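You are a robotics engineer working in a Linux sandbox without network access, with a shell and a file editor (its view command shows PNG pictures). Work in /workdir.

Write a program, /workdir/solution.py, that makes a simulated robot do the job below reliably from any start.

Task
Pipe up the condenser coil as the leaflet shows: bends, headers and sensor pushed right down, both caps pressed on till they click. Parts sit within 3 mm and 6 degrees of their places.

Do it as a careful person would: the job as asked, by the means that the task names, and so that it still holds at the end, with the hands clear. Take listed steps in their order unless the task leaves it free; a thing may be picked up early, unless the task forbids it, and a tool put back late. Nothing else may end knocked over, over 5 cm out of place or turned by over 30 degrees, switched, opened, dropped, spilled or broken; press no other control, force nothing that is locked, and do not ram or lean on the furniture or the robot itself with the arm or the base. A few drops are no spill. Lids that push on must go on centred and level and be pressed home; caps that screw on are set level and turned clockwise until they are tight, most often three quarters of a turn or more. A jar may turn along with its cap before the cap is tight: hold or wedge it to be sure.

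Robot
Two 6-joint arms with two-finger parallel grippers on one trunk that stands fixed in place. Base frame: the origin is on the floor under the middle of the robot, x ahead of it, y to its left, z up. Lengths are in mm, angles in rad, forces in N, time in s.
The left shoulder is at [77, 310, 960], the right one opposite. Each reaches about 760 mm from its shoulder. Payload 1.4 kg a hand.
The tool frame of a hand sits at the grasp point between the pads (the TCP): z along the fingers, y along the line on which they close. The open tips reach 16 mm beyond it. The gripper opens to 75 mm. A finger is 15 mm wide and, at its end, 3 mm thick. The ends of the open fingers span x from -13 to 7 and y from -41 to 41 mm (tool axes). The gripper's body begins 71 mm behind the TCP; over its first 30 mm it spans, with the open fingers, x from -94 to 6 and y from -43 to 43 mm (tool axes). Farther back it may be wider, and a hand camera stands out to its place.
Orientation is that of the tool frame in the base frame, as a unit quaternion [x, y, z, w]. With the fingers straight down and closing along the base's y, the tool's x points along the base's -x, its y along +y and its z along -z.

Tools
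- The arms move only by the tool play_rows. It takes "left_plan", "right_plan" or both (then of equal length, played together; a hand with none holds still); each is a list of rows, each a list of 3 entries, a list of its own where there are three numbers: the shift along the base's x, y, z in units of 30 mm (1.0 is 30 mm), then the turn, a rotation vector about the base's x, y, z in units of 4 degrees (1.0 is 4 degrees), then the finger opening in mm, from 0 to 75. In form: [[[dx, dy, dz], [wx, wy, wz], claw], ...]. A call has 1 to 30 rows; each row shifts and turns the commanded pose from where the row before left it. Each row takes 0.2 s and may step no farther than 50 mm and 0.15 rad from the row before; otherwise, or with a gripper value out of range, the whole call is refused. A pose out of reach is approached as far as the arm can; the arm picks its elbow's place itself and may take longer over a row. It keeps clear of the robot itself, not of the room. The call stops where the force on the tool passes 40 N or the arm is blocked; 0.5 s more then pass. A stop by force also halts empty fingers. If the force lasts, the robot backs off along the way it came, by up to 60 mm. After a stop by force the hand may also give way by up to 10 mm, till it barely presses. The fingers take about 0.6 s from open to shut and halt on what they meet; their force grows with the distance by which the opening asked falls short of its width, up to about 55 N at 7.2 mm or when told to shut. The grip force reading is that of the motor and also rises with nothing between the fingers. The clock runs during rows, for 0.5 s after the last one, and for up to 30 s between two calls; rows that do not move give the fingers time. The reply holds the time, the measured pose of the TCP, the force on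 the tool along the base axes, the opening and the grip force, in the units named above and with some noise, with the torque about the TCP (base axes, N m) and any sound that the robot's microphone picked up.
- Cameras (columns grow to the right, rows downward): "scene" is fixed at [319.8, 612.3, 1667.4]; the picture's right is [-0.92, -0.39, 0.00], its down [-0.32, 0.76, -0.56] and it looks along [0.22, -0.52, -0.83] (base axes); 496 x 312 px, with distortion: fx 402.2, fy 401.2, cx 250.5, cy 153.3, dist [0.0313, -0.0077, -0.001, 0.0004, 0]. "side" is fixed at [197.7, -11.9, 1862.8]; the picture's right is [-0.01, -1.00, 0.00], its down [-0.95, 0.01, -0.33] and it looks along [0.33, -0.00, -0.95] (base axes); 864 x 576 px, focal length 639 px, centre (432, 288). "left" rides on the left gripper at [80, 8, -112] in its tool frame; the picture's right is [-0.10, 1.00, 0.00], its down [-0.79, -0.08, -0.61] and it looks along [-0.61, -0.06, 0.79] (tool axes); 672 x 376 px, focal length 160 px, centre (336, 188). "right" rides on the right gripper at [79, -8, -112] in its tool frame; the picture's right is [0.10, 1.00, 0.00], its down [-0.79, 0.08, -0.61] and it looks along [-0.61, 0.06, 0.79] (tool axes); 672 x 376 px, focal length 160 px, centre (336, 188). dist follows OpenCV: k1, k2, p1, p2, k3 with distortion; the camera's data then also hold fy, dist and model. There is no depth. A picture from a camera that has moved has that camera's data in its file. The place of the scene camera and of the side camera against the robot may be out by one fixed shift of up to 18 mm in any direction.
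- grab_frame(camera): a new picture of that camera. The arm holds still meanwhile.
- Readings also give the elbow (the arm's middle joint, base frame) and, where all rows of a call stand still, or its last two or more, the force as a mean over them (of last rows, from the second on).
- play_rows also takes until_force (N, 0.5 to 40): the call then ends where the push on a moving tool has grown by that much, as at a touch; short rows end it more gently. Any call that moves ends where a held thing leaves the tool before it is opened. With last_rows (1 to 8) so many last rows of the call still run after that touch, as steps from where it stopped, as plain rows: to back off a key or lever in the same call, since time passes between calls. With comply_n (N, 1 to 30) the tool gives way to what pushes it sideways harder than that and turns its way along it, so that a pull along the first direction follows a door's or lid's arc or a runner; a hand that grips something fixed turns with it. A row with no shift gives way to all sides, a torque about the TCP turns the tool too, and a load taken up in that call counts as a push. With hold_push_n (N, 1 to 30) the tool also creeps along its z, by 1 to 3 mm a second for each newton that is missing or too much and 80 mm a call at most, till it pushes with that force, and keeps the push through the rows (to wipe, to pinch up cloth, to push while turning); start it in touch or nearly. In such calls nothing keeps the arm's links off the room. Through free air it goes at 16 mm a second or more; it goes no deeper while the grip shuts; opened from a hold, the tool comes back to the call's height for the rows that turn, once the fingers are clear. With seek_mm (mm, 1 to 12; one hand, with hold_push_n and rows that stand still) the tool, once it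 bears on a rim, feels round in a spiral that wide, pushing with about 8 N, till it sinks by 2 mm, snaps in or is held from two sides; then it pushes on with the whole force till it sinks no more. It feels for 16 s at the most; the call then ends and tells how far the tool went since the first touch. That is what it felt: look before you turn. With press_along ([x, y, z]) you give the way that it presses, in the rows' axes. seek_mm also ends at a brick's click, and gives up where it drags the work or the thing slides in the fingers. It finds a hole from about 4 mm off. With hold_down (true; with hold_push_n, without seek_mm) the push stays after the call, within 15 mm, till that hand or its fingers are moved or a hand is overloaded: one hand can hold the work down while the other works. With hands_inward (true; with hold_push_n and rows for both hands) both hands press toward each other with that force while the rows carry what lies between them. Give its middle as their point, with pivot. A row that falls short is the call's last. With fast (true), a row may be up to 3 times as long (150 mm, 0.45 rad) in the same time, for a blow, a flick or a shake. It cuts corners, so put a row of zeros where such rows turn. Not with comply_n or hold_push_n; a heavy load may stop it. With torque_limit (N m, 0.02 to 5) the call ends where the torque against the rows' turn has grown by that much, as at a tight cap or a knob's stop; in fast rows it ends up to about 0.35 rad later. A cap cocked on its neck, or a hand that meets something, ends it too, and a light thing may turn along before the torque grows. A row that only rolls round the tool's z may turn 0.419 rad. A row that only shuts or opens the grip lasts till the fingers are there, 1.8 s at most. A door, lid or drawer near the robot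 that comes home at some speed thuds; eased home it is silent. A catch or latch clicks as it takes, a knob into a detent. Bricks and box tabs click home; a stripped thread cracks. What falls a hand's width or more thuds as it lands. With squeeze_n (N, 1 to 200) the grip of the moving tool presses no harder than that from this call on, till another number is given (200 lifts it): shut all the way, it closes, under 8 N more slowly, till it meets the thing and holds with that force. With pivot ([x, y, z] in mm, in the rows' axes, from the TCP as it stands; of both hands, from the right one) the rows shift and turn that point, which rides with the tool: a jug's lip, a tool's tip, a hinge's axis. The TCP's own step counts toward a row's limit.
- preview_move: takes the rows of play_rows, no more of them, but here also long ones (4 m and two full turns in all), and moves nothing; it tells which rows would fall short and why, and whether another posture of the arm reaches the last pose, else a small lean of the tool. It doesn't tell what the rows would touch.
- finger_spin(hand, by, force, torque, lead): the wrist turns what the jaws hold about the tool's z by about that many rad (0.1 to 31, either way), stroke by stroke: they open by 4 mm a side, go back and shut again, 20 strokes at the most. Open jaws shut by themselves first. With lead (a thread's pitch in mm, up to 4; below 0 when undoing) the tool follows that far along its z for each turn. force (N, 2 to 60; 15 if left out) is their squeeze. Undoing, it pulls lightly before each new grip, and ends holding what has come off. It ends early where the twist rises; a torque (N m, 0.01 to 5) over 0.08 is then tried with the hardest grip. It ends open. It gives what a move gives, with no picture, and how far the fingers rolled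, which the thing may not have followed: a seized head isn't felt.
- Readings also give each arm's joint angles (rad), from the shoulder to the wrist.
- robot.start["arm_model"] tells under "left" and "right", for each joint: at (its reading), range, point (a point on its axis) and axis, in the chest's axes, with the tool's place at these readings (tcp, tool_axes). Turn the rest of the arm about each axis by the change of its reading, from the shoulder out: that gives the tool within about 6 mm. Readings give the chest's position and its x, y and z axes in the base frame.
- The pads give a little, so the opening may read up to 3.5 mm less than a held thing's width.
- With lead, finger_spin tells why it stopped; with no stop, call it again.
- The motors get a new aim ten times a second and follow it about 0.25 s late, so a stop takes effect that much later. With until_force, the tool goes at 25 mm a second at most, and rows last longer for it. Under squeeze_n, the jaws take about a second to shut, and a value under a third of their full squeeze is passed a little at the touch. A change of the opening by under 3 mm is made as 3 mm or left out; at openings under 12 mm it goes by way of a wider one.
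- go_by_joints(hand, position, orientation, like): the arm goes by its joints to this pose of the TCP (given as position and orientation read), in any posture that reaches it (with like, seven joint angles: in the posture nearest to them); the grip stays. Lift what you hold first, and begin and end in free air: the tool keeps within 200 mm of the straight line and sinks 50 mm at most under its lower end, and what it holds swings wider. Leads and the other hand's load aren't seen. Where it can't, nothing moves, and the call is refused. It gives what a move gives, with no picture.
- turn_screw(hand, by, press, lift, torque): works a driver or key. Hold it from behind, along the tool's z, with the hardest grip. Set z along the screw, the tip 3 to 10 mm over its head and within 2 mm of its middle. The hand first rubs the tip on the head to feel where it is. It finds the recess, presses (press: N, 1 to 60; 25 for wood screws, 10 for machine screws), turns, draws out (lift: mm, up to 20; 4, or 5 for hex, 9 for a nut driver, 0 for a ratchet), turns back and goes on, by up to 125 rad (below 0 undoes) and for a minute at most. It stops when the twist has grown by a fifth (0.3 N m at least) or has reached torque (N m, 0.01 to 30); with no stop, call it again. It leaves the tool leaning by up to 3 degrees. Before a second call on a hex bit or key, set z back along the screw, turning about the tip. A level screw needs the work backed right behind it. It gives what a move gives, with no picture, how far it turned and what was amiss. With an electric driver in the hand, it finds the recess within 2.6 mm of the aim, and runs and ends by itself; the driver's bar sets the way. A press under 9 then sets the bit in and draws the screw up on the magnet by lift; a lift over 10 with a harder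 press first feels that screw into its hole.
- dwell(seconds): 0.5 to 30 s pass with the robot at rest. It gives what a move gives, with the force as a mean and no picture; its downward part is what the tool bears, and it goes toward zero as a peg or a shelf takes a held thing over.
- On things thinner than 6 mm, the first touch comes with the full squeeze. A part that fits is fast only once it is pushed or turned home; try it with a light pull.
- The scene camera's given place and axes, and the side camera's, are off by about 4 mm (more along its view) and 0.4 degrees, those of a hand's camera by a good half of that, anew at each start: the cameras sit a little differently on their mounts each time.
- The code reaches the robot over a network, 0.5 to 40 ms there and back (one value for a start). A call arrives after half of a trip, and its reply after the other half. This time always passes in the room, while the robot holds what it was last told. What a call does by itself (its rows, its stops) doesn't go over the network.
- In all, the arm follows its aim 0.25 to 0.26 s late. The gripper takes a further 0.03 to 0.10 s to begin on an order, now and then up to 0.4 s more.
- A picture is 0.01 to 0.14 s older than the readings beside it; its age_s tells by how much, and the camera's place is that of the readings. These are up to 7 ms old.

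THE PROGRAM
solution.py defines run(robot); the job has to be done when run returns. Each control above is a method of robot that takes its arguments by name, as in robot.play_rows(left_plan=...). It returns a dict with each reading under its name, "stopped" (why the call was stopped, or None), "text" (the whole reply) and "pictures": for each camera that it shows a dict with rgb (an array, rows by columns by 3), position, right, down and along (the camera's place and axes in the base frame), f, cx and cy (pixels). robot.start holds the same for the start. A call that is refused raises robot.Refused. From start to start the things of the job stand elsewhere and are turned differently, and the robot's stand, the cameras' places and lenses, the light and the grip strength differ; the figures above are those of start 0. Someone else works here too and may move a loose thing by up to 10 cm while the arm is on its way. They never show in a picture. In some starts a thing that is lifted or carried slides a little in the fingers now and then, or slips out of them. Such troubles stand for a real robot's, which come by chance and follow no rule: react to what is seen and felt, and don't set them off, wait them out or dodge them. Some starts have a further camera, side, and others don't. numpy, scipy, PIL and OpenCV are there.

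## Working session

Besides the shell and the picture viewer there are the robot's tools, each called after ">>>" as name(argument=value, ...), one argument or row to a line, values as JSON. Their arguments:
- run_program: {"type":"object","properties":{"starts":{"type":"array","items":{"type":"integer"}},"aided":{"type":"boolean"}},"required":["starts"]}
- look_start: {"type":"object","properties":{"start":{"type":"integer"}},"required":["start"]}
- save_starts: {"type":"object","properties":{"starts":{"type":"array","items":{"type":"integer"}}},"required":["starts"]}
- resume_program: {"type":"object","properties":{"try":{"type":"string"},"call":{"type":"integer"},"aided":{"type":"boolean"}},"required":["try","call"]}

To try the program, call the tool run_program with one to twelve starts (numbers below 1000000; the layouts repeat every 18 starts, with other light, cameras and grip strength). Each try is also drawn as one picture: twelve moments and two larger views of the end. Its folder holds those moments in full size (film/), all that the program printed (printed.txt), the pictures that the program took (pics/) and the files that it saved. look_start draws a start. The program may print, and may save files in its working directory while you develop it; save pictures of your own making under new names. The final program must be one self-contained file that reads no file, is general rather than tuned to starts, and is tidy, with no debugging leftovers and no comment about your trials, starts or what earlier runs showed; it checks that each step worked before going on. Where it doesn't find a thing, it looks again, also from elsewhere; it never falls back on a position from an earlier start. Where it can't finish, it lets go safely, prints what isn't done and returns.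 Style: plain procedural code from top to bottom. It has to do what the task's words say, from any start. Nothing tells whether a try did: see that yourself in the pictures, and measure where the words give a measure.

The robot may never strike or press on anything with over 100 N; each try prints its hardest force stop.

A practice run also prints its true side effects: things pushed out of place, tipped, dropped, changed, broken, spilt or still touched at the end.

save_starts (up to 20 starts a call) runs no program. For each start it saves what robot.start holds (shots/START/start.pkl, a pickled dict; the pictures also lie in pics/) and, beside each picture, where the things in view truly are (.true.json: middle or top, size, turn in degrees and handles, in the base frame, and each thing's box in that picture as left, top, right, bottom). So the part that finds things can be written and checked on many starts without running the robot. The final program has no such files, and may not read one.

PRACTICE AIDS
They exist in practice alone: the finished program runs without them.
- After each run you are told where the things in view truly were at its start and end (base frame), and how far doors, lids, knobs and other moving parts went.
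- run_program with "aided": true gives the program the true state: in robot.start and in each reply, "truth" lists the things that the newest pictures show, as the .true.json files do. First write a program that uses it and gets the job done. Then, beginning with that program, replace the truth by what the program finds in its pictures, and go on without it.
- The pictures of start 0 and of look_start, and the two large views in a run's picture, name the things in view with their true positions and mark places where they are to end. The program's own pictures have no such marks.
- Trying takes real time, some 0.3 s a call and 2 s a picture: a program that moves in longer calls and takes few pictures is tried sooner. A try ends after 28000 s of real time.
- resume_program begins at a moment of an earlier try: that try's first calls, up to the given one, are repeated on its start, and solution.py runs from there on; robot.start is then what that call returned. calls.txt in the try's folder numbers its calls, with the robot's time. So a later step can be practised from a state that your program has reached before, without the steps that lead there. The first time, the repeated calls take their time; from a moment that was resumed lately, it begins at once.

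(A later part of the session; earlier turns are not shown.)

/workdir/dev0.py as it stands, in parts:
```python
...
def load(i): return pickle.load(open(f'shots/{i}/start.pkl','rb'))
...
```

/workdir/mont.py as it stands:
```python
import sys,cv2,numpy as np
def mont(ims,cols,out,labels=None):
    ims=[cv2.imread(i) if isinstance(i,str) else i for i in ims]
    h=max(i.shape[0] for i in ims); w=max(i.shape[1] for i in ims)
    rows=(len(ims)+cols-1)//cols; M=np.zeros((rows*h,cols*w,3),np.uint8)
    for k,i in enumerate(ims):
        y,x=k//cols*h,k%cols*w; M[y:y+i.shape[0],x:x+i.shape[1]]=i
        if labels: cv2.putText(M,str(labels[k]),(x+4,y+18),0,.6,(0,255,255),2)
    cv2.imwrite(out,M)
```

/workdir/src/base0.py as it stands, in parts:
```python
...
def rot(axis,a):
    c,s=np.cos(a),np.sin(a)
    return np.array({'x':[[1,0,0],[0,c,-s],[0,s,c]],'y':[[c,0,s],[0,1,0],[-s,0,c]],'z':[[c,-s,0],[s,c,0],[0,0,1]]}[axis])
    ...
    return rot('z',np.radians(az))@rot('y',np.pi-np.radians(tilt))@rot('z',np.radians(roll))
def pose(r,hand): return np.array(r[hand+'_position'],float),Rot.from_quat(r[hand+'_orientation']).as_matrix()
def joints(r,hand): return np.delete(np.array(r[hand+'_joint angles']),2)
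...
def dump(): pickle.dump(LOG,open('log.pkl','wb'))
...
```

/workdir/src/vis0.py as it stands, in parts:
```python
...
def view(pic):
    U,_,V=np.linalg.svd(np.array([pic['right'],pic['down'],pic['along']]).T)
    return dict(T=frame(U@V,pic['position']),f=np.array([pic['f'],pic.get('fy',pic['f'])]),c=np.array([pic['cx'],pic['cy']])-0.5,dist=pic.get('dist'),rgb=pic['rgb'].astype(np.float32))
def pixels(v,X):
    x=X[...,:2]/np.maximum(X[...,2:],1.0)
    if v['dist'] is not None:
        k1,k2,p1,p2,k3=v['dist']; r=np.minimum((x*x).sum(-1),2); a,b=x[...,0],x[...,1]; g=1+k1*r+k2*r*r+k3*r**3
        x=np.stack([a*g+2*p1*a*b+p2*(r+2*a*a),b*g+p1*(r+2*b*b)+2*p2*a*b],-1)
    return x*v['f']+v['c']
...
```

```bash
cd /workdir; sed 's/fk.*F /F /' runs/004_start0/printed.txt | head -40 | cut -c1-190; cat > ld.py <<'E'
exec(open('src/base0.py').read()); exec(open('src/vis0.py').read())
from mont import *
def bgr(e): return e[2]['pictures'][e[1]]['rgb'][...,::-1].copy()
def rect(v,target,up=(0,0,1),f=600,size=(400,400)):
    T=v['T']; z=np.array(target,float)-T[:3,3]; z/=np.linalg.norm(z); x=np.cross(z,up); x/=np.linalg.norm(x); y=np.cross(z,x)
    a,b=np.meshgrid(np.arange(size[0])-size[0]/2+.5,np.arange(size[1])-size[1]/2+.5)
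    D=(a[...,None]*x+b[...,None]*y+f*z)@T[:3,:3]
    return cv2.remap(v['rgb'][...,::-1],pixels(v,D).astype(np.float32),None,cv2.INTER_CUBIC).clip(0,255).astype(np.uint8)
E
python3 - <<'E'
exec(open('ld.py').read())
L=pickle.load(open('runs/004_start0/log.pkl','rb'))
mont([bgr(e)[:230] for e in L[:7]],2,'v/a.png',[e[0] for e in L])
mont([(255*(rect(view(e[2]['pictures'][e[1]]),(430,90,930),f=480,size=(440,460))/255.)**.6).astype(np.uint8) for e in L if e[0][0]=='g' and e[1]=='right'],3,'v/b.png')
E
```

```text
sens0 t 2.8 p [ 516.9 -329.1  904.4] dp [-3.1  0.9  4.4] dR [-0.03  0.13  0.34] dq [ 0.12 -0.78  0.44  0.43 -0.05 -0.22] F [-7.1  0.2 -1.8] w 75.0
sens1 t 4.5 p [ 569.3 -307.7  792.2] dp [-0.7 -1.7 -7.8] dR [-0.03  0.92  0.11] dq [-0.21  1.3  -0.69  0.21 -0.07 -0.29] F [ 5.5  0.6 -2.3] w 75.0
hdr0 t 16.5 p [ 687.4 -258.4  902.7] dp [ -2.6   1.6 -17.3] dR [-0.56  1.59  0.29] dq [ 0.26  1.34  0.53 -0.16  0.43 -0.37] F [ 0.4  0.2 -1.3] w 19.9
hdr1 t 17.7 p [ 690.7 -181.7  928. ] dp [ 0.7 -1.7 -2. ] dR [-0.08  0.03  0.41] dq [-0.26  0.34 -0.05 -0.33 -0.34 -0.6 ] F [-2.8 -0.2 -0.9] w 19.9
hdr2 t 23.9 p [ 689.2 -183.   919.5] dp [ -0.8  -3.  -10.5] dR [ 0.1   0.95 -0.6 ] dq [-0.26  0.9   0.17  0.05  0.12  0.52] F [4.6 1.  0.3] w 19.9
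hdr3 t 25.1 p [ 688.  -111.9  933.6] dp [-2.  -1.9  3.6] dR [-0.26  0.17  0.31] dq [-0.14 -0.94  0.71  0.38 -0.31 -0.36] F [-7.7 -3.5 -0.1] w 19.9
hdr4 t 26.9 p [ 689.5 -288.8  887.2] dp [ -0.5   1.2 -12.8] dR [-0.28  1.29 -0.33] dq [ 0.25  1.58 -0.75  0.58  0.59  0.3 ] F [ 4.6  0.5 -0.4] w 19.9
s t 60.5 p [450.2 415.5 847.8] dp [ 0.2 -4.5 -2.2] dR [-0.16  0.99  0.43] dq [ 0.88  0.4  -0.49  0.82  0.98  0.89] F [ 1.9 -0.2  0.2] w 0.0
s t 61.8 p [452.1 417.7 778.4] dp [ 2.1 -2.3  3.4] dR [ 0.31 -0.39  0.48] dq [ 0.65 -0.55  0.17 -0.15  0.75  0.78] F [0.3 0.6 3.1] w 0.0
dn t 63.0 p [451.7 418.3 769.2] dp [ 1.7 -1.7  2.2] dR [ 0.21 -0.24  0.44] dq [ 0.53 -0.35 -0.02  0.01  0.75  0.78] F [ 1.2 -0.5  1.7] w 0.0
    tau [ 0.31 -0.8  -0.8  -0.36 -0.16  0.06] K [   33.11   130.5   2405.12 -1818.92   -12.21     4.73]
dn t 64.1 p [452.1 418.6 761.1] dp [ 2.1 -1.4  2.1] dR [ 0.21 -0.13  0.44] dq [ 0.53 -0.36 -0.15  0.15  0.75  0.78] F [-0.3 -0.3  0.8] w 0.0
    tau [ 0.08 -0.19  0.01  0.04 -0.06  0.03] K [ 8.83 29.56 -3.52 14.44 -4.73  2.35]
dn t 65.3 p [452.4 418.7 757.7] dp [ 2.4 -1.3  6.7] dR [ 0.21 -0.24  0.44] dq [ 0.53 -1.32 -0.04  0.77  0.75  0.66] F [-3.2 -0.7  8.1] w 0.0
    tau [-0.17 -2.39 -0.54 -0.14 -0.06  0.07] K [-17.75 103.56 706.88 -10.35  -4.53   6.23]
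dn t 66.4 p [452.6 418.5 757.2] dp [ 2.6 -1.5 14.2] dR [-0.26 -0.6   0.39] dq [ 0.25 -2.65 -0.05  2.11 -0.11  0.66] F [-7.1 -2.4 14. ] w 0.0
    tau [ 0.08 -3.76 -0.13  0.13 -0.35  0.15] K [ 19.23  81.3  148.21   3.51 179.67  12.86]
dn t 67.6 p [452.8 418.2 756.1] dp [ 2.8 -1.8 21.1] dR [-0.87 -0.86  0.05] dq [-0.04 -4.18  0.01  3.59 -0.91  0.66] F [-12.9  -2.3  22.3] w 0.0
    tau [-0.65 -5.9   0.11  0.3  -0.29  0.15] K [ 924.26   80.81 1110.62    4.79   17.92   12.73]
F5 t 69.2 p [451.8 418.1 757.2] dp [22.54  6.98 19.9 ] dR [ 1.04 -5.48 -0.33] dq [-0.23 -1.56 -0.77 -3.21 -1.17  0.13] F [-1.1 -0.3  7.7] w 0.0
    tau [-0.   -2.76 -1.43 -0.65 -0.19  0.01] K [  0.5  101.13 105.78  11.66   9.15   3.04]
F10 t 70.9 p [451.  417.6 756.2] dp [46.36 13.81 35.73] dR [  2.57 -10.81  -0.48] dq [-0.23 -2.9  -1.55 -6.53 -1.65  0.15] F [-0.9  0.2  9.7] w 0.0
    tau [-0.13 -3.7  -2.17 -1.05 -0.23 -0.03] K [ 33.58  73.04  80.09   9.22   7.98 -12.07]
F15 t 72.7 p [448.9 417.2 754.7] dp [69.84 21.11 48.63] dR [  3.77 -15.75  -0.79] dq [-0.23 -4.18 -2.44 -9.45 -2.3   0.17] F [ 0.3  0.1 12.8] w 0.0
    tau [-0.04 -5.04 -3.31 -1.56 -0.36  0.09] K [10.93 69.12 77.81  9.46  8.93 30.05]
F20 t 74.4 p [446.9 416.4 752.7] dp [94.17 28.28 58.53] dR [  5.14 -20.74  -0.89] dq [ -0.23  -5.46  -3.27 -12.49  -2.83   0.19] F [-0.1  0.8 17.8] w 0.0
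    tau [-0.32 -6.98 -4.52 -2.14 -0.35  0.  ] K [80.37 73.32 79.1   9.84  7.11  0.8 ]
STOP stopped in row 5 (left hand): the arm was blocked (hand on something outside); the commanded pose is now the measured one
F25 t 76.5 p [456.4 419.3 760.2] dp [130.52  39.35  75.36] dR [  6.97 -28.76  -1.37] dq [ -0.29  -7.25  -4.22 -17.81  -4.06   0.1 ] F [-0.2  0.   0.3] w 0.0
    tau [ 0.02 -0.11 -0.02 -0.02 -0.02 -0.04] K [ -3.24   0.84   0.31   0.07   0.23 -25.3 ]
off t 80.3 p [568.7 454.6 821.4] dp [115.99  36.58  64.93] dR [  6.62 -25.07  -0.97] dq [ -0.23   6.99 -11.12 -22.17  -2.64   1.55] F [-3.1 -0.8  2.3] w 0.0
    tau [-0.04 -0.7   0.34  0.02 -0.09 -0.02] K [10.98 -5.72 -1.73 -0.06  2.04 -0.64]
s t 81.4 p [566.4 455.6 903.9] dp [116.4  35.6  53.9] dR [  5.74 -25.04  -1.23] dq [ -0.33   9.97  -9.37 -26.4   -3.44   1.81] F [ 0.4  0.1 -2.9] w 0.0
cam t 83.2 p [677.4 517.9 917.5] dp [117.4  37.9  67.5] dR [ 14.92 -21.64   1.54] dq [  1.85  18.89 -27.66 -16.84   4.17  -6.57] F [-2.5 -0.3  0.5] w 0.0
cam t 84.4 p [677.3 518.  912.7] dp [117.3  38.   68.7] dR [ 14.83 -21.66   1.48] dq [  1.85  18.69 -27.83 -16.41   4.17  -6.57] F [-2.3  0.   1.6] w 0.0
cam t 85.5 p [677.1 518.  906.3] dp [117.1  38.   68.3] dR [ 14.83 -21.66   1.48] dq [  1.85  18.36 -27.85 -16.06   4.17  -6.57] F [-1.5 -1.1  2. ] w 0.0
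cam t 86.7 p [676.2 517.9 899.1] dp [116.2  37.9  67.1] dR [ 14.8  -21.5    1.47] dq [  1.85  18.19 -27.84 -15.72   4.17  -6.57] F [-3.6 -0.8  2. ] w 0.0
cam t 87.8 p [677.  518.1 893.1] dp [117.   38.1  67.1] dR [ 14.8  -21.5    1.47] dq [  1.85  18.11 -28.32 -15.23   4.17  -6.57] F [-2.8 -0.7  2. ] w 0.0
cam t 89.0 p [677.3 518.4 889.6] dp [117.3  38.4  69.6] dR [ 14.85 -21.65   1.63] dq [  1.74  17.68 -28.53 -14.64   4.05  -6.57] F [-2.6 -1.   1.8] w 0.0
cam t 90.1 p [676.8 518.1 882.2] dp [116.8  38.1  68.2] dR [ 14.8  -21.5    1.47] dq [  1.85  17.58 -28.65 -14.36   4.17  -6.57] F [-2.8 -0.7  1.7] w 0.0
```

View /workdir/v/a.png

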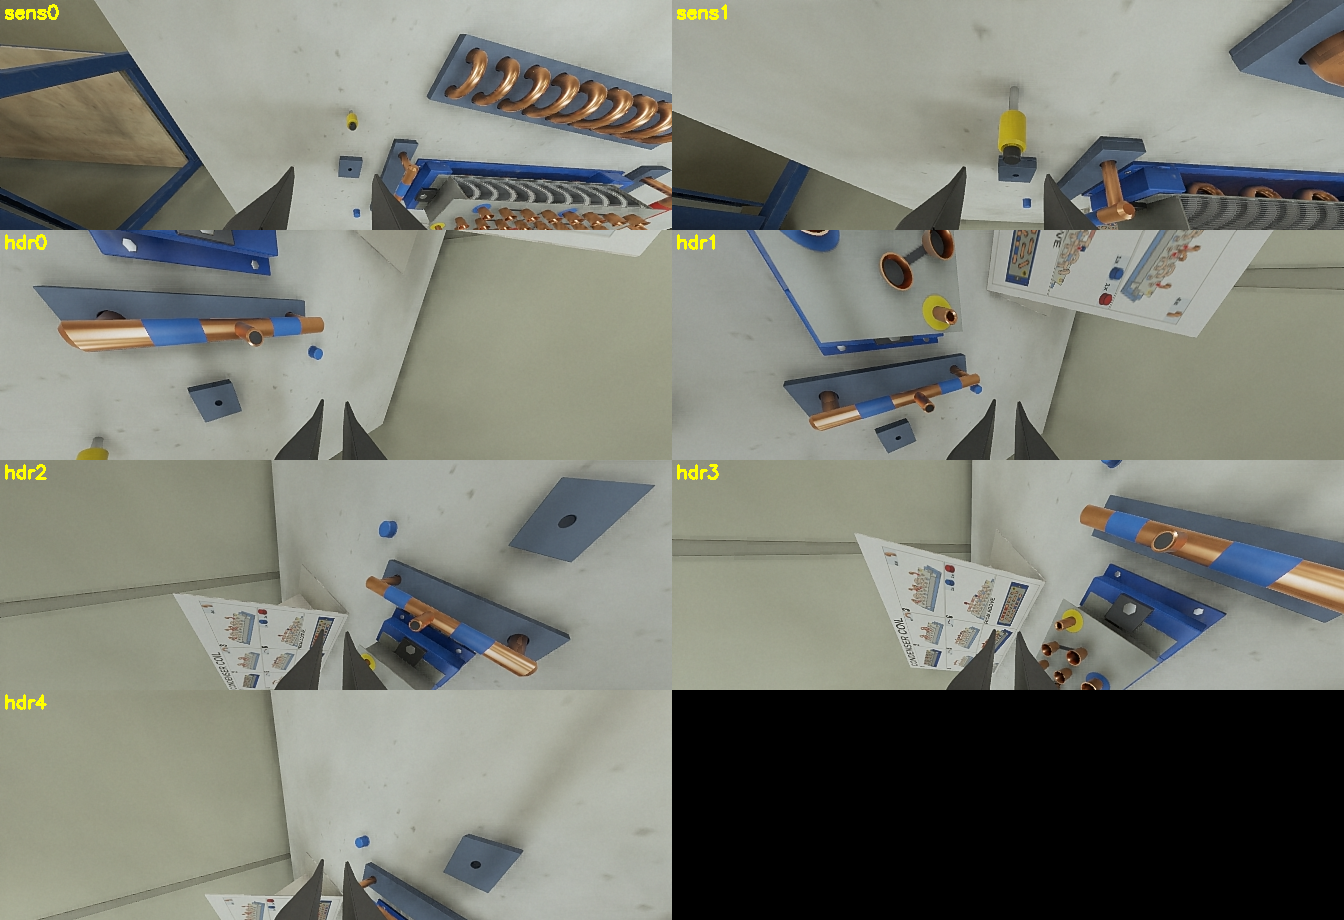

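View /workdir/v/b.png

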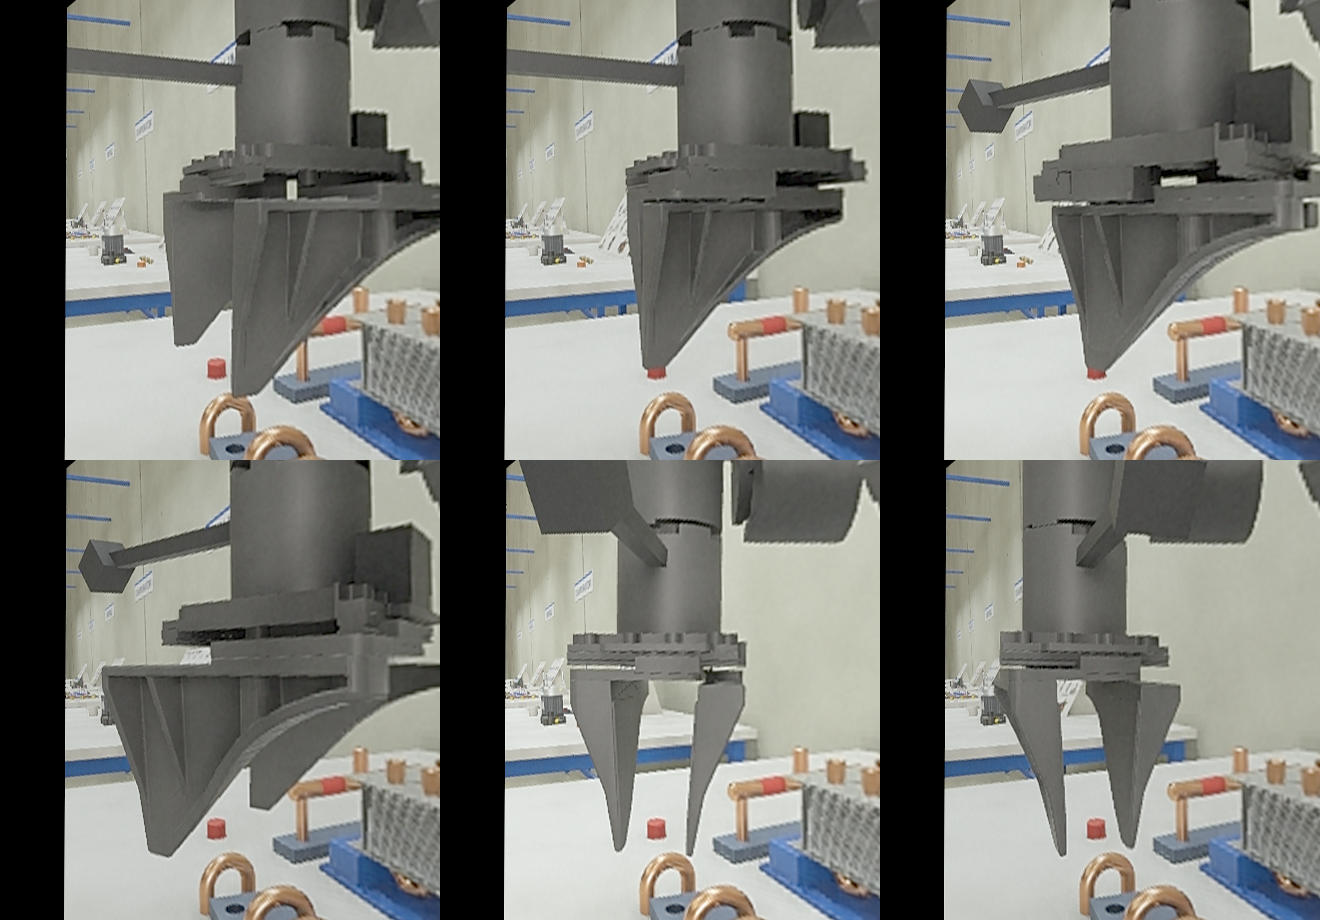

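```bash
cd /workdir; python3 - <<'E'
exec(open('ld.py').read())
L=pickle.load(open('runs/004_start0/log.pkl','rb'))
V={e[0]:view(e[2]['pictures'][e[1]]) for e in L if e[1]=='right'}
mont([rect(V['sens1'],(515,-306,770),f=600,size=(330,480)),rect(V['hdr1'],(685,-100,845),f=900,size=(330,480)),rect(V['hdr3'],(685,-100,845),f=1100,size=(330,480)),rect(V['g0'],(676,309,800),f=1700,size=(500,480))[:,:330],
rect(V['g0'],(491,237,775),f=1400,size=(330,480)),rect(V['sens1'],(620,-204,800),f=700,size=(330,480)),rect(V['hdr2'],(655,-204,810),f=700,size=(330,480)),rect(V['hdr2'],(776,-257,750),f=1500,size=(330,480))],4,'v/a.png')
E
```

```text
(no output)
```

View /workdir/v/a.png

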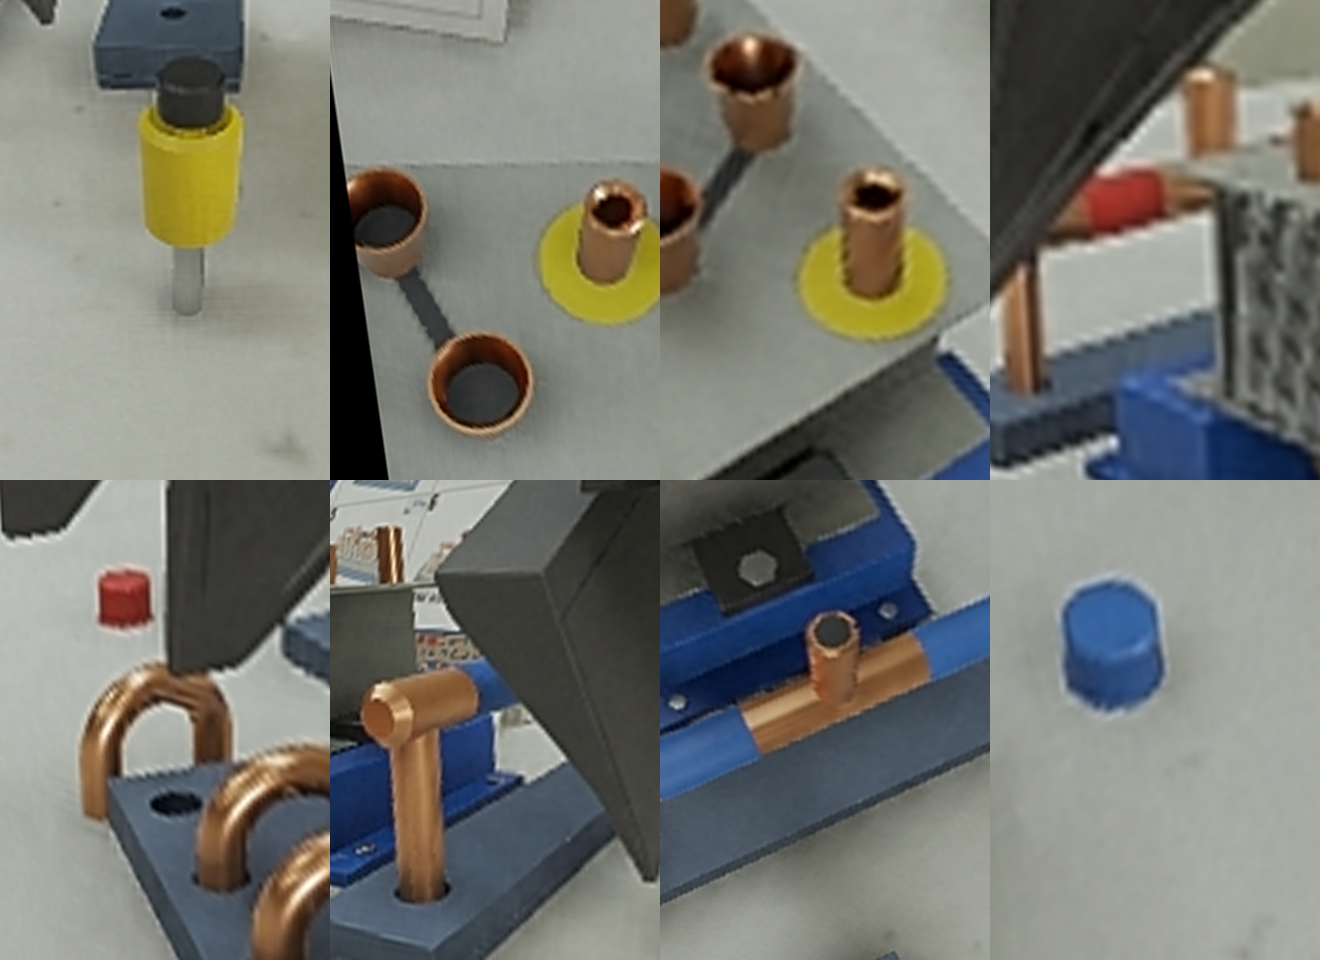

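```bash
cd /workdir; cat > src/vis0.py <<'E'
def frame(R=np.eye(3),p=(0,0,0)):
    T=np.eye(4); T[:3,:3]=R; T[:3,3]=p; return T
def inv(T): return frame(T[:3,:3].T,-T[:3,:3].T@T[:3,3])
def carry(T,X): return np.asarray(X,float)@T[:3,:3].T+T[:3,3]
def twist(v): return frame(Rot.from_rotvec(v[3:]).as_matrix(),v[:3])
def untwist(T): return np.r_[T[:3,3],Rot.from_matrix(T[:3,:3]).as_rotvec()]
def at(x,y,z,yaw=0): return frame(rot('z',np.radians(yaw)),(x,y,z))
GREY,COPPER,RED,BLUE,YELLOW,BLACK,SLATE,STEEL,HIDDEN=range(9)
COLOUR=np.array([[150,150,146],[150,98,58],[165,42,42],[45,95,175],[190,175,30],[50,50,50],[75,90,110],[130,130,130],[60,60,60]],float)
def view(pic):
    U,_,V=np.linalg.svd(np.array([pic['right'],pic['down'],pic['along']]).T)
    return dict(T=frame(U@V,pic['position']),f=np.array([pic['f'],pic.get('fy',pic['f'])]),c=np.array([pic['cx'],pic['cy']])-0.5,dist=pic.get('dist'),rgb=pic['rgb'].astype(np.float32))
def pixels(v,X):
    x=X[...,:2]/np.maximum(X[...,2:],1.0)
    if v['dist'] is not None:
        k1,k2,p1,p2,k3=v['dist']; r=np.minimum((x*x).sum(-1),2); a,b=x[...,0],x[...,1]; g=1+k1*r+k2*r*r+k3*r**3
        x=np.stack([a*g+2*p1*a*b+p2*(r+2*a*a),b*g+p1*(r+2*b*b)+2*p2*a*b],-1)
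    return x*v['f']+v['c']
def ring(c,r,axis=(0,0,1),n=28):
    a=np.array(axis,float); a/=np.linalg.norm(a); u=np.cross(a,[0,1,0] if abs(a[1])<.9 else [1,0,0]); u/=np.linalg.norm(u)
    t=np.arange(n)*2*np.pi/n
    return np.array(c,float)+r*1.004*(np.outer(np.cos(t),u)+np.outer(np.sin(t),np.cross(a,u)))
def turned(kind,profile,origin=(0,0,0),axis=(0,0,1)):
    R=[ring(np.add(origin,np.multiply(axis,z)),r,axis) for z,r in profile]
    return [(kind,np.vstack([a,b])) for a,b in zip(R,R[1:])]
def box(kind,lo,hi): return [(kind,np.array([[x,y,z] for x in (lo[0],hi[0]) for y in (lo[1],hi[1]) for z in (lo[2],hi[2])],float))]
def moved(M,T): return [(k,carry(T,X)) for k,X in M]
def outline(v,M,T,others=(),K=3):
    h,w=v['rgb'].shape[:2]; lab=np.zeros((h*K,w*K),np.uint8); P=[]; W=inv(v['T'])
    for own,pieces,A in ((1,M,W@T),(0,others,W)):
        for kind,X in pieces:
            C=carry(A,X)
            if C[:,2].min()<12: continue
            uv=pixels(v,C); lo,hi=uv.min(0),uv.max(0)
            if hi[0]<0 or hi[1]<0 or lo[0]>w or lo[1]>h: continue
            k=cv2.convexHull(uv.astype(np.float32),returnPoints=False)[:,0]
            flat=np.ptp(X[:,2])<1e-6
            P.append((np.linalg.norm(C.mean(0))+1000*flat,own,kind,X[k],uv[k]))
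    P.sort(key=lambda a:-a[0]); out=[np.zeros((0,8))]
    for _,own,kind,X,uv in P:
        cv2.fillConvexPoly(lab,np.round(((uv+.5)*K-.5)*16).astype(np.int32),kind+16*own,cv2.LINE_8,4)
        if not own or kind==GREY: continue
        e=np.roll(uv,-1,0)-uv; L=np.hypot(*e.T)+1e-9; s=np.r_[0,np.cumsum(L)]
        t=np.arange(.5,s[-1],1.0); k=np.searchsorted(s,t)-1; a=((t-s[k])/L[k])[:,None]
        out.append(np.c_[X[k]*(1-a)+np.roll(X,-1,0)[k]*a,uv[k]+e[k]*a,e[k,1]/L[k],-e[k,0]/L[k],np.full(len(k),kind)])
    o=np.vstack(out); o=o[(o[:,3]>4)&(o[:,3]<w-5)&(o[:,4]>4)&(o[:,4]<h-5)]
    def label(d):
        q=((o[:,3:5]+d*o[:,5:7]+.5)*K).astype(int); return lab[q[:,1],q[:,0]]
    beyond=label(.7)%16
    ok=(label(-.6)==o[:,7]+16)&(label(-1.6)==o[:,7]+16)&(beyond!=o[:,7])&(label(1.5)%16==beyond)&(label(2.3)%16==beyond)&(beyond!=HIDDEN)
    return np.c_[o,beyond][ok]
def contrast(o):
    d=COLOUR[o[:,7].astype(int)]-COLOUR[o[:,8].astype(int)]; c=d-d.mean(1,keepdims=True); n=np.linalg.norm(c,axis=1,keepdims=True)
    return np.where(n>35,c/np.maximum(n,1),np.sign(d.mean(1,keepdims=True))/4)
LUMA=0.5
def peak(g,d,w):
    k=np.argmax(g[:,1:-1]*w[...,1:-1],1)+1; i=np.arange(len(g)); a,b,c=g[i,k-1],g[i,k],g[i,k+1]
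    return d[k]+.25*np.clip((a-c)/np.minimum(a-2*b+c,-1e-6),-2,2),b
def edges(v,o,reach):
    d=np.arange(-reach-1,reach+1.01,.5); P=o[:,None,3:5]+d[None,:,None]*o[:,None,5:7]
    p=cv2.remap(v['rgb'],P.astype(np.float32),None,cv2.INTER_CUBIC,borderMode=cv2.BORDER_REPLICATE)
    step=p[:,:-2]-p[:,2:]; d=d[1:-1]; g=np.einsum('nkc,nc->nk',step,contrast(o))
    x,b=peak(g,d,np.exp(-.5*(d/reach)**2))
    if LUMA:
        l=step@np.array([.3,.59,.11])*LUMA
        x,_=peak(np.hypot(np.maximum(g,0),l),d,np.exp(-.5*((d-x[:,None])/1.0)**2))
    return x,b
def rows_for(v,T,o):
    A=inv(v['T'])@T; X=o[:,:3]; C=carry(A,X); n=o[:,5:7]*v['f']
    g=np.c_[n/C[:,2:],-(n*C[:,:2]).sum(1)/C[:,2]**2]@A[:3,:3]
    return np.c_[g,np.cross(X,g)]
def fit(views,M,T,sigma=(30,30,30,10,10,10),reaches=(4,3,2,1.5,1.5),others=()):
    T0=T; prior=np.diag(1/np.r_[sigma[:3],np.radians(sigma[3:]),.3]**2)
    for reach in reaches:
        O=[outline(v,M,T,others) for v in views]
        if not sum(map(len,O)): return T,dict(score=0,n=0)
        d,g=np.hstack([edges(v,o,reach) for v,o in zip(views,O) if len(o)]); J=np.vstack([rows_for(v,T,o) for v,o in zip(views,O)]); J=np.c_[J,np.ones(len(J))]
        x=np.zeros(7); w0=np.clip((g-2)/8,0,1); x0=np.r_[untwist(inv(T)@T0),0]
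        for k in range(5):
            w=w0/(1+((d-J@x)/(reach/5))**2)/reach**2*2
            H=J.T@(J*w[:,None])+prior; x=np.linalg.solve(H,J.T@(w*d)+prior@x0)
        T=T@twist(x[:6])
    res=d-J@x; inl=(abs(res)<.6)&(g>4)
    return T,dict(o=O,res=res,inl=inl,score=inl.mean(),n=int(inl.sum()),bias=x[6],rms=res[inl].std(),g=g,H=H,d=d,w=w)
def coarse(v,M,T,span=(24,24,24),step=3,top=4,others=()):
    o=outline(v,M,T,others); o=o[::max(1,len(o)//200)]
    B=cv2.GaussianBlur(v['rgb'],(0,0),1.5); c=contrast(o)
    D=np.stack(np.meshgrid(*[np.arange(-(s//step),s//step+1)*step for s in span]),-1).reshape(-1,3)
    uv=pixels(v,carry(inv(v['T'])@T,o[None,:,:3]+D[:,None])).astype(np.float32); n=o[:,5:7].astype(np.float32)*1.5
    s=np.clip(((cv2.remap(B,uv-n,None,1)-cv2.remap(B,uv+n,None,1))*c).sum(2),-20,20).mean(1)
    out=[]
    for k in np.argsort(-s):
        if all(np.linalg.norm(D[k]-d)>2.5*step for d in out): out.append(D[k])
        if len(out)==top: break
    return [T@frame(p=d) for d in out]
def draw(v,o,s=3,box=None,inl=None):
    im=cv2.resize(v['rgb'][...,::-1].astype(np.uint8),None,fx=s,fy=s,interpolation=cv2.INTER_CUBIC)
    for k,(u,w) in enumerate(o[:,3:5]): cv2.circle(im,(int((u+.5)*s),int((w+.5)*s)),0 if s<5 else 1,(0,255,0) if inl is None or inl[k] else (255,0,255),-1)
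    if box: im=im[max(0,box[1]*s):box[3]*s,max(0,box[0]*s):box[2]*s]
    return im
def mouths(P=38.1,R=33.0):
    return np.array([[(1-r)*R, (3.75-c-(0.5 if r==1 else 0))*P,0] for r in range(3) for c in range(8)])
E
cat > shp.py <<'E'
exec(open('ld.py').read())
from scipy.spatial import cKDTree
def shapefit(make,par,obs,free=None,its=6,sig=1.0,verbose=True):
    """obs: list of [views,T,others]"""
    par=dict(par); names=free or list(par); p0=np.array([par[n] for n in names])
    for it in range(its):
        M=make(**par); Ms=[make(**{**par,n:par[n]+.15}) for n in names]
        A=np.eye(len(names))/sig**2; b=(p0-np.array([par[n] for n in names]))/sig**2; sc=[]
        for ob in obs:
            T,s=fit(ob[0],M,ob[1],reaches=(2,1.5),others=ob[2]); ob[1]=T; sc.append((s['score'],s['rms'],s['bias']))
            Js=[];Jp=[]
            for v,o in zip(ob[0],s['o']):
                cols=[]
                for M1 in Ms:
                    o1=outline(v,M1,T,ob[2]); dist,k=cKDTree(np.c_[o1[:,3:5],o1[:,5:7]*2]).query(np.c_[o[:,3:5],o[:,5:7]*2])
                    cols.append(np.where(dist<1.2,((o1[k,3:5]-o[:,3:5])*(o[:,5:7]+o1[k,5:7])/2).sum(1)/.15,0))
                Js.append(np.array(cols).T); Jp.append(rows_for(v,T,o))
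            Js=np.vstack(Js); Jp=np.vstack(Jp); w=s['w']; d=s['res']+s['bias']
            G=np.linalg.solve(Jp.T@(Jp*w[:,None])+1e-4*np.eye(6),Jp.T@(Js*w[:,None])); Js=Js-Jp@G
            A+=Js.T@(Js*w[:,None]); b+=Js.T@(w*d)
        dx=np.linalg.solve(A,b)
        for n,x in zip(names,dx): par[n]+=float(np.clip(x,-1,1))
    if verbose: print({k:round(x,2) for k,x in par.items()},'sd',np.sqrt(np.diag(np.linalg.inv(A))),'score,rms,bias',np.mean(sc,0).round(3))
    return par
def coil(r1=8.3,a=3,r2=7.2,b=14,r3=6.4,h=18,R=33.,rr=13,wx=33,wy=-162,wr=5,wh=4,px=50,py0=-180,py1=165):
    M=[]; m=mouths(38.1,R)
    for c in m: M+=turned(COPPER,[(0,r1),(-a,r2),(-b,r2),(-h,r3)],c)
    for k,kind in ((0,RED),(4,RED),(19,BLUE),(23,BLUE)): M+=[(kind,ring(m[k]+[0,0,-h],rr))]
    M+=[(YELLOW,ring((wx,wy,-h),rr))]+turned(COPPER,[(wh,wr),(-h,wr)],(wx,wy,0))
    return M
E
cat > t2.py <<'E'
exec(open('shp.py').read())
L=pickle.load(open('runs/003_start0/log.pkl','rb'))[2:7]; L2=pickle.load(open('runs/004_start0/log.pkl','rb'))
obs=[]
for e in L+[e for e in L2 if e[0] in ('hdr3',)]:
    v=view(e[2]['pictures'][e[1]]); M=coil()
    c=[fit([v],M,T,reaches=(5,4,4,3,3,2,2)) for T in coarse(v,M,at(653,49,852))]
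    T,s=max(c,key=lambda a:a[1]['score']); print(e[0],s['score'],untwist(T)); obs.append([[v],T,()])
pickle.dump(obs,open('v/obs.pkl','wb'))
import inspect
par={k:p.default for k,p in inspect.signature(coil).parameters.items() if k[0]!='p'}
for LUMA in (0,.3,.6,1.2):
    p=shapefit(coil,par,obs,sig=2,its=4)
E
time python3 t2.py
```

```text
c 0.8512396694214877 [656.6   48.64 856.84   0.01  -0.03  -0.01]
d 0.807574832009774 [655.57  47.56 855.61   0.01  -0.03  -0.01]
e 0.5801630434782609 [653.2   47.2  856.47   0.01  -0.01  -0.01]
f 0.7660944206008584 [654.88  39.79 858.73   0.    -0.02  -0.02]
g 0.7808017653549099 [654.82  45.77 855.38   0.01  -0.02  -0.01]
hdr3 0.3606411398040962 [653.61  55.11 860.64   0.01  -0.02   0.03]
{'r1': 8.95, 'a': 3.1, 'r2': 7.11, 'b': 13.32, 'r3': 6.13, 'h': 17.6, 'R': 33.01, 'rr': 13.21, 'wx': 32.51, 'wy': -163.63, 'wr': 5.55, 'wh': 5.73} sd [0.03 0.14 0.03 0.12 0.05 0.07 0.04 0.06 0.32 0.41 0.29 0.58] score,rms,bias [ 0.77  0.28 -0.02]
{'r1': 8.8, 'a': 3.03, 'r2': 7.13, 'b': 13.45, 'r3': 6.2, 'h': 17.73, 'R': 33.05, 'rr': 13.24, 'wx': 32.56, 'wy': -163.52, 'wr': 5.51, 'wh': 5.32} sd [0.04 0.14 0.02 0.12 0.05 0.07 0.04 0.06 0.32 0.43 0.28 0.6 ] score,rms,bias [ 0.74  0.27 -0.01]
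{'r1': 8.54, 'a': 3.11, 'r2': 7.14, 'b': 13.48, 'r3': 6.27, 'h': 17.83, 'R': 33.05, 'rr': 13.26, 'wx': 32.52, 'wy': -163.51, 'wr': 5.42, 'wh': 5.5} sd [0.04 0.16 0.02 0.12 0.05 0.07 0.04 0.06 0.3  0.36 0.29 0.5 ] score,rms,bias [ 0.7   0.29 -0.01]
{'r1': 8.28, 'a': 3.16, 'r2': 7.14, 'b': 13.66, 'r3': 6.31, 'h': 17.91, 'R': 33.05, 'rr': 13.28, 'wx': 32.68, 'wy': -163.41, 'wr': 5.27, 'wh': 5.46} sd [0.04 0.17 0.03 0.14 0.05 0.07 0.04 0.06 0.3  0.38 0.32 0.48] score,rms,bias [ 0.67  0.29 -0.02]
real	0m33.383s
user	0m32.479s
sys	0m0.670s
```

```bash
cd /workdir; sed -i 's/^LUMA=0.5/LUMA=0/' src/vis0.py; cat >> shp.py <<'E'
def bend(P=38.1,r=6.35,H=43.,z0=0):
    zc=H-P/2-6.35; out=turned(COPPER,[(z0,r),(zc,r)],(-P/2,0,0))+turned(COPPER,[(z0,r),(zc,r)],(P/2,0,0))
    R=[ring((P/2*np.cos(a),0,zc+P/2*np.sin(a)),r,(-np.sin(a),0,np.cos(a))) for a in np.linspace(0,np.pi,13)]
    return out+[(COPPER,np.vstack([a,b])) for a,b in zip(R,R[1:])]
def header(kind=BLUE,r=8,zc=60,L=90,b0=22,b1=52,rs=6.35,H=96,ch=2,rl=6.35,z0=10):
    X=(1,0,0); o=(0,0,zc); M=[]
    for s in (1,-1):
        M+=turned(COPPER,[(0,r),(s*b0/2,r),(s*b0,r)],o,X)+turned(kind,[(s*b0,r),(s*(b0+b1)/2,r),(s*b1,r)],o,X)+turned(COPPER,[(s*b1,r),(s*70,r),(s*(L-ch),r),(s*L,r-ch)],o,X)
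        M+=turned(COPPER,[(z0,rl),(30,rl),(zc,rl)],(s*76.2,0,0))
    return M+turned(COPPER,[(zc,rs),(zc+15,rs),(H,rs)])
def sensor(rp=2.8,z1=22,z2=46,r=8,rt=5,H=54,ch=1):
    return turned(STEEL,[(0,rp),(z1,rp)])+turned(YELLOW,[(z1,r),(z2-ch,r),(z2,r-ch)])+turned(BLACK,[(z2,rt),(H,rt)])
def cap(kind=RED,r0=11,r1=10,H=18): return turned(kind,[(0,r0),(H,r1)])
def defaults(f,**k):
    import inspect
    return {**{a:p.default for a,p in inspect.signature(f).parameters.items()},**k}
def locate(v,M,T,span=(18,18,9),step=2,others=(),sigma=(30,30,30,3,3,5)):
    c=[fit([v],M,T,sigma,reaches=(4,4,3,3,2,2),others=others) for T in coarse(v,M,T,span,step,others=others)]
    return max(c,key=lambda a:a[1]['score'])
def around(v,o,s=5,pad=8,inl=None):
    lo=o[:,3:5].min(0).astype(int)-pad; hi=o[:,3:5].max(0).astype(int)+pad
    return draw(v,o,s,(*lo,*hi),inl)
E
cat > t2.py <<'E'
exec(open('shp.py').read())
V={e[0]:view(e[2]['pictures'][e[1]]) for f in ('003','004') for e in pickle.load(open(f'runs/{f}_start0/log.pkl','rb')) if e[1] in ('left','right')}
ims=[]
def do(make,par,T,tags,free,**k):
    obs=[]
    for t in tags:
        T1,s=locate(V[t],make(**par),T,**k); print(' ',t,round(s['score'],2),untwist(inv(T)@T1)*[1,1,1,57,57,57]); obs.append([[V[t]],T1,()])
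    p=shapefit(make,par,obs,free,sig=3)
    for ob in obs[:2]:
        T1,s=fit(ob[0],make(**p),ob[1],reaches=(1.5,)); im=around(ob[0][0],s['o'][0],5,inl=s['inl']); f=min(1,480/max(im.shape)); ims.append(cv2.resize(im,None,fx=f,fy=f,interpolation=cv2.INTER_AREA))
do(header,defaults(header),at(655,-204,745),['hdr0','hdr2','hdr1','hdr3'],['r','zc','L','b0','b1','rs','H','rl','z0'])
do(header,defaults(header,kind=RED,r=9.5,rs=8),at(676,309,745,4),['h','b','c','d','i'],['r','zc','L','b0','b1','rs','H','rl','z0'])
do(sensor,defaults(sensor),at(515,-306,740),['sens1','sens0'],['rp','z1','z2','r','rt'])
do(cap,defaults(cap),at(538,388,740),['b','h'],['r0','r1'])
do(cap,defaults(cap,kind=BLUE,r0=9,r1=8),at(776,-257,740),['hdr2','hdr0','hdr4'],['r0','r1'])
mont(ims,3,'v/a.png')
E
time python3 t2.py
```

```text
  hdr0 0.66 [ 2.42 -9.03  0.71 -0.45 -1.59  1.35]
  hdr2 0.77 [ 7.19  4.01  6.37 -1.87 -1.35  1.78]
  hdr1 0.74 [ 4.44 -7.45  2.34  0.23 -1.04  0.92]
  hdr3 0.72 [ 4.51  6.23 11.75  1.55 -2.81  1.24]
{'kind': 3, 'r': 7.87, 'zc': 60.29, 'L': 90.02, 'b0': 23.46, 'b1': 53.08, 'rs': 6.37, 'H': 95.05, 'ch': 2, 'rl': 6.08, 'z0': 9.58} sd [0.03 0.24 0.2  0.24 0.27 0.14 0.51 0.13 0.66] score,rms,bias [ 0.74  0.28 -0.01]
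  h 0.76 [ 5.56 -1.33  7.29 -0.22 -0.87  0.14]
  b 0.74 [ 8.4  -5.9   1.88  0.63 -1.39 -1.54]
  c 0.75 [10.54  1.42  2.47  1.44 -2.04 -1.26]
  d 0.7 [ 7.66 -1.94  4.13 -0.63 -1.12 -0.35]
  i 0.77 [-0.39  0.3   4.08  0.53 -0.58 -1.23]
{'kind': 2, 'r': 8.99, 'zc': 60.45, 'L': 89.26, 'b0': 22.74, 'b1': 52.95, 'rs': 7.55, 'H': 94.55, 'ch': 2, 'rl': 5.99, 'z0': 11.33} sd [0.07 0.22 0.2  0.28 0.33 0.11 0.58 0.09 0.53] score,rms,bias [ 0.78  0.28 -0.02]
  sens1 0.71 [ 8.83 -3.73  2.89 -1.03  1.49 -0.23]
  sens0 0.95 [ 14.51   0.24 -11.6   -0.15  -0.67   0.09]
{'rp': 3.25, 'z1': 24.42, 'z2': 46.52, 'r': 8.43, 'rt': 5.2, 'H': 54, 'ch': 1} sd [0.15 0.49 0.34 0.23 0.25] score,rms,bias [ 0.97  0.24 -0.  ]
  b 0.94 [ 6.67 -3.24  0.78 -0.3   0.23  0.36]
  h 0.97 [ 6.16  1.21  3.95  0.16 -0.71  0.15]
{'kind': 2, 'r0': 11.84, 'r1': 10.78, 'H': 18} sd [0.66 0.64] score,rms,bias [ 0.98  0.21 -0.  ]
  hdr2 1.0 [ 5.96  8.79 17.05 -0.29 -0.27 -0.06]
  hdr0 1.0 [ 5.02 -5.69  5.55 -0.23  0.07  0.03]
  hdr4 1.0 [ 5.77  4.9   8.87 -0.25 -0.14  0.01]
{'kind': 3, 'r0': 9.49, 'r1': 8.5, 'H': 18} sd [1.09 1.04] score,rms,bias [ 0.99  0.18 -0.  ]
real	0m9.209s
user	0m8.762s
sys	0m0.629s
```

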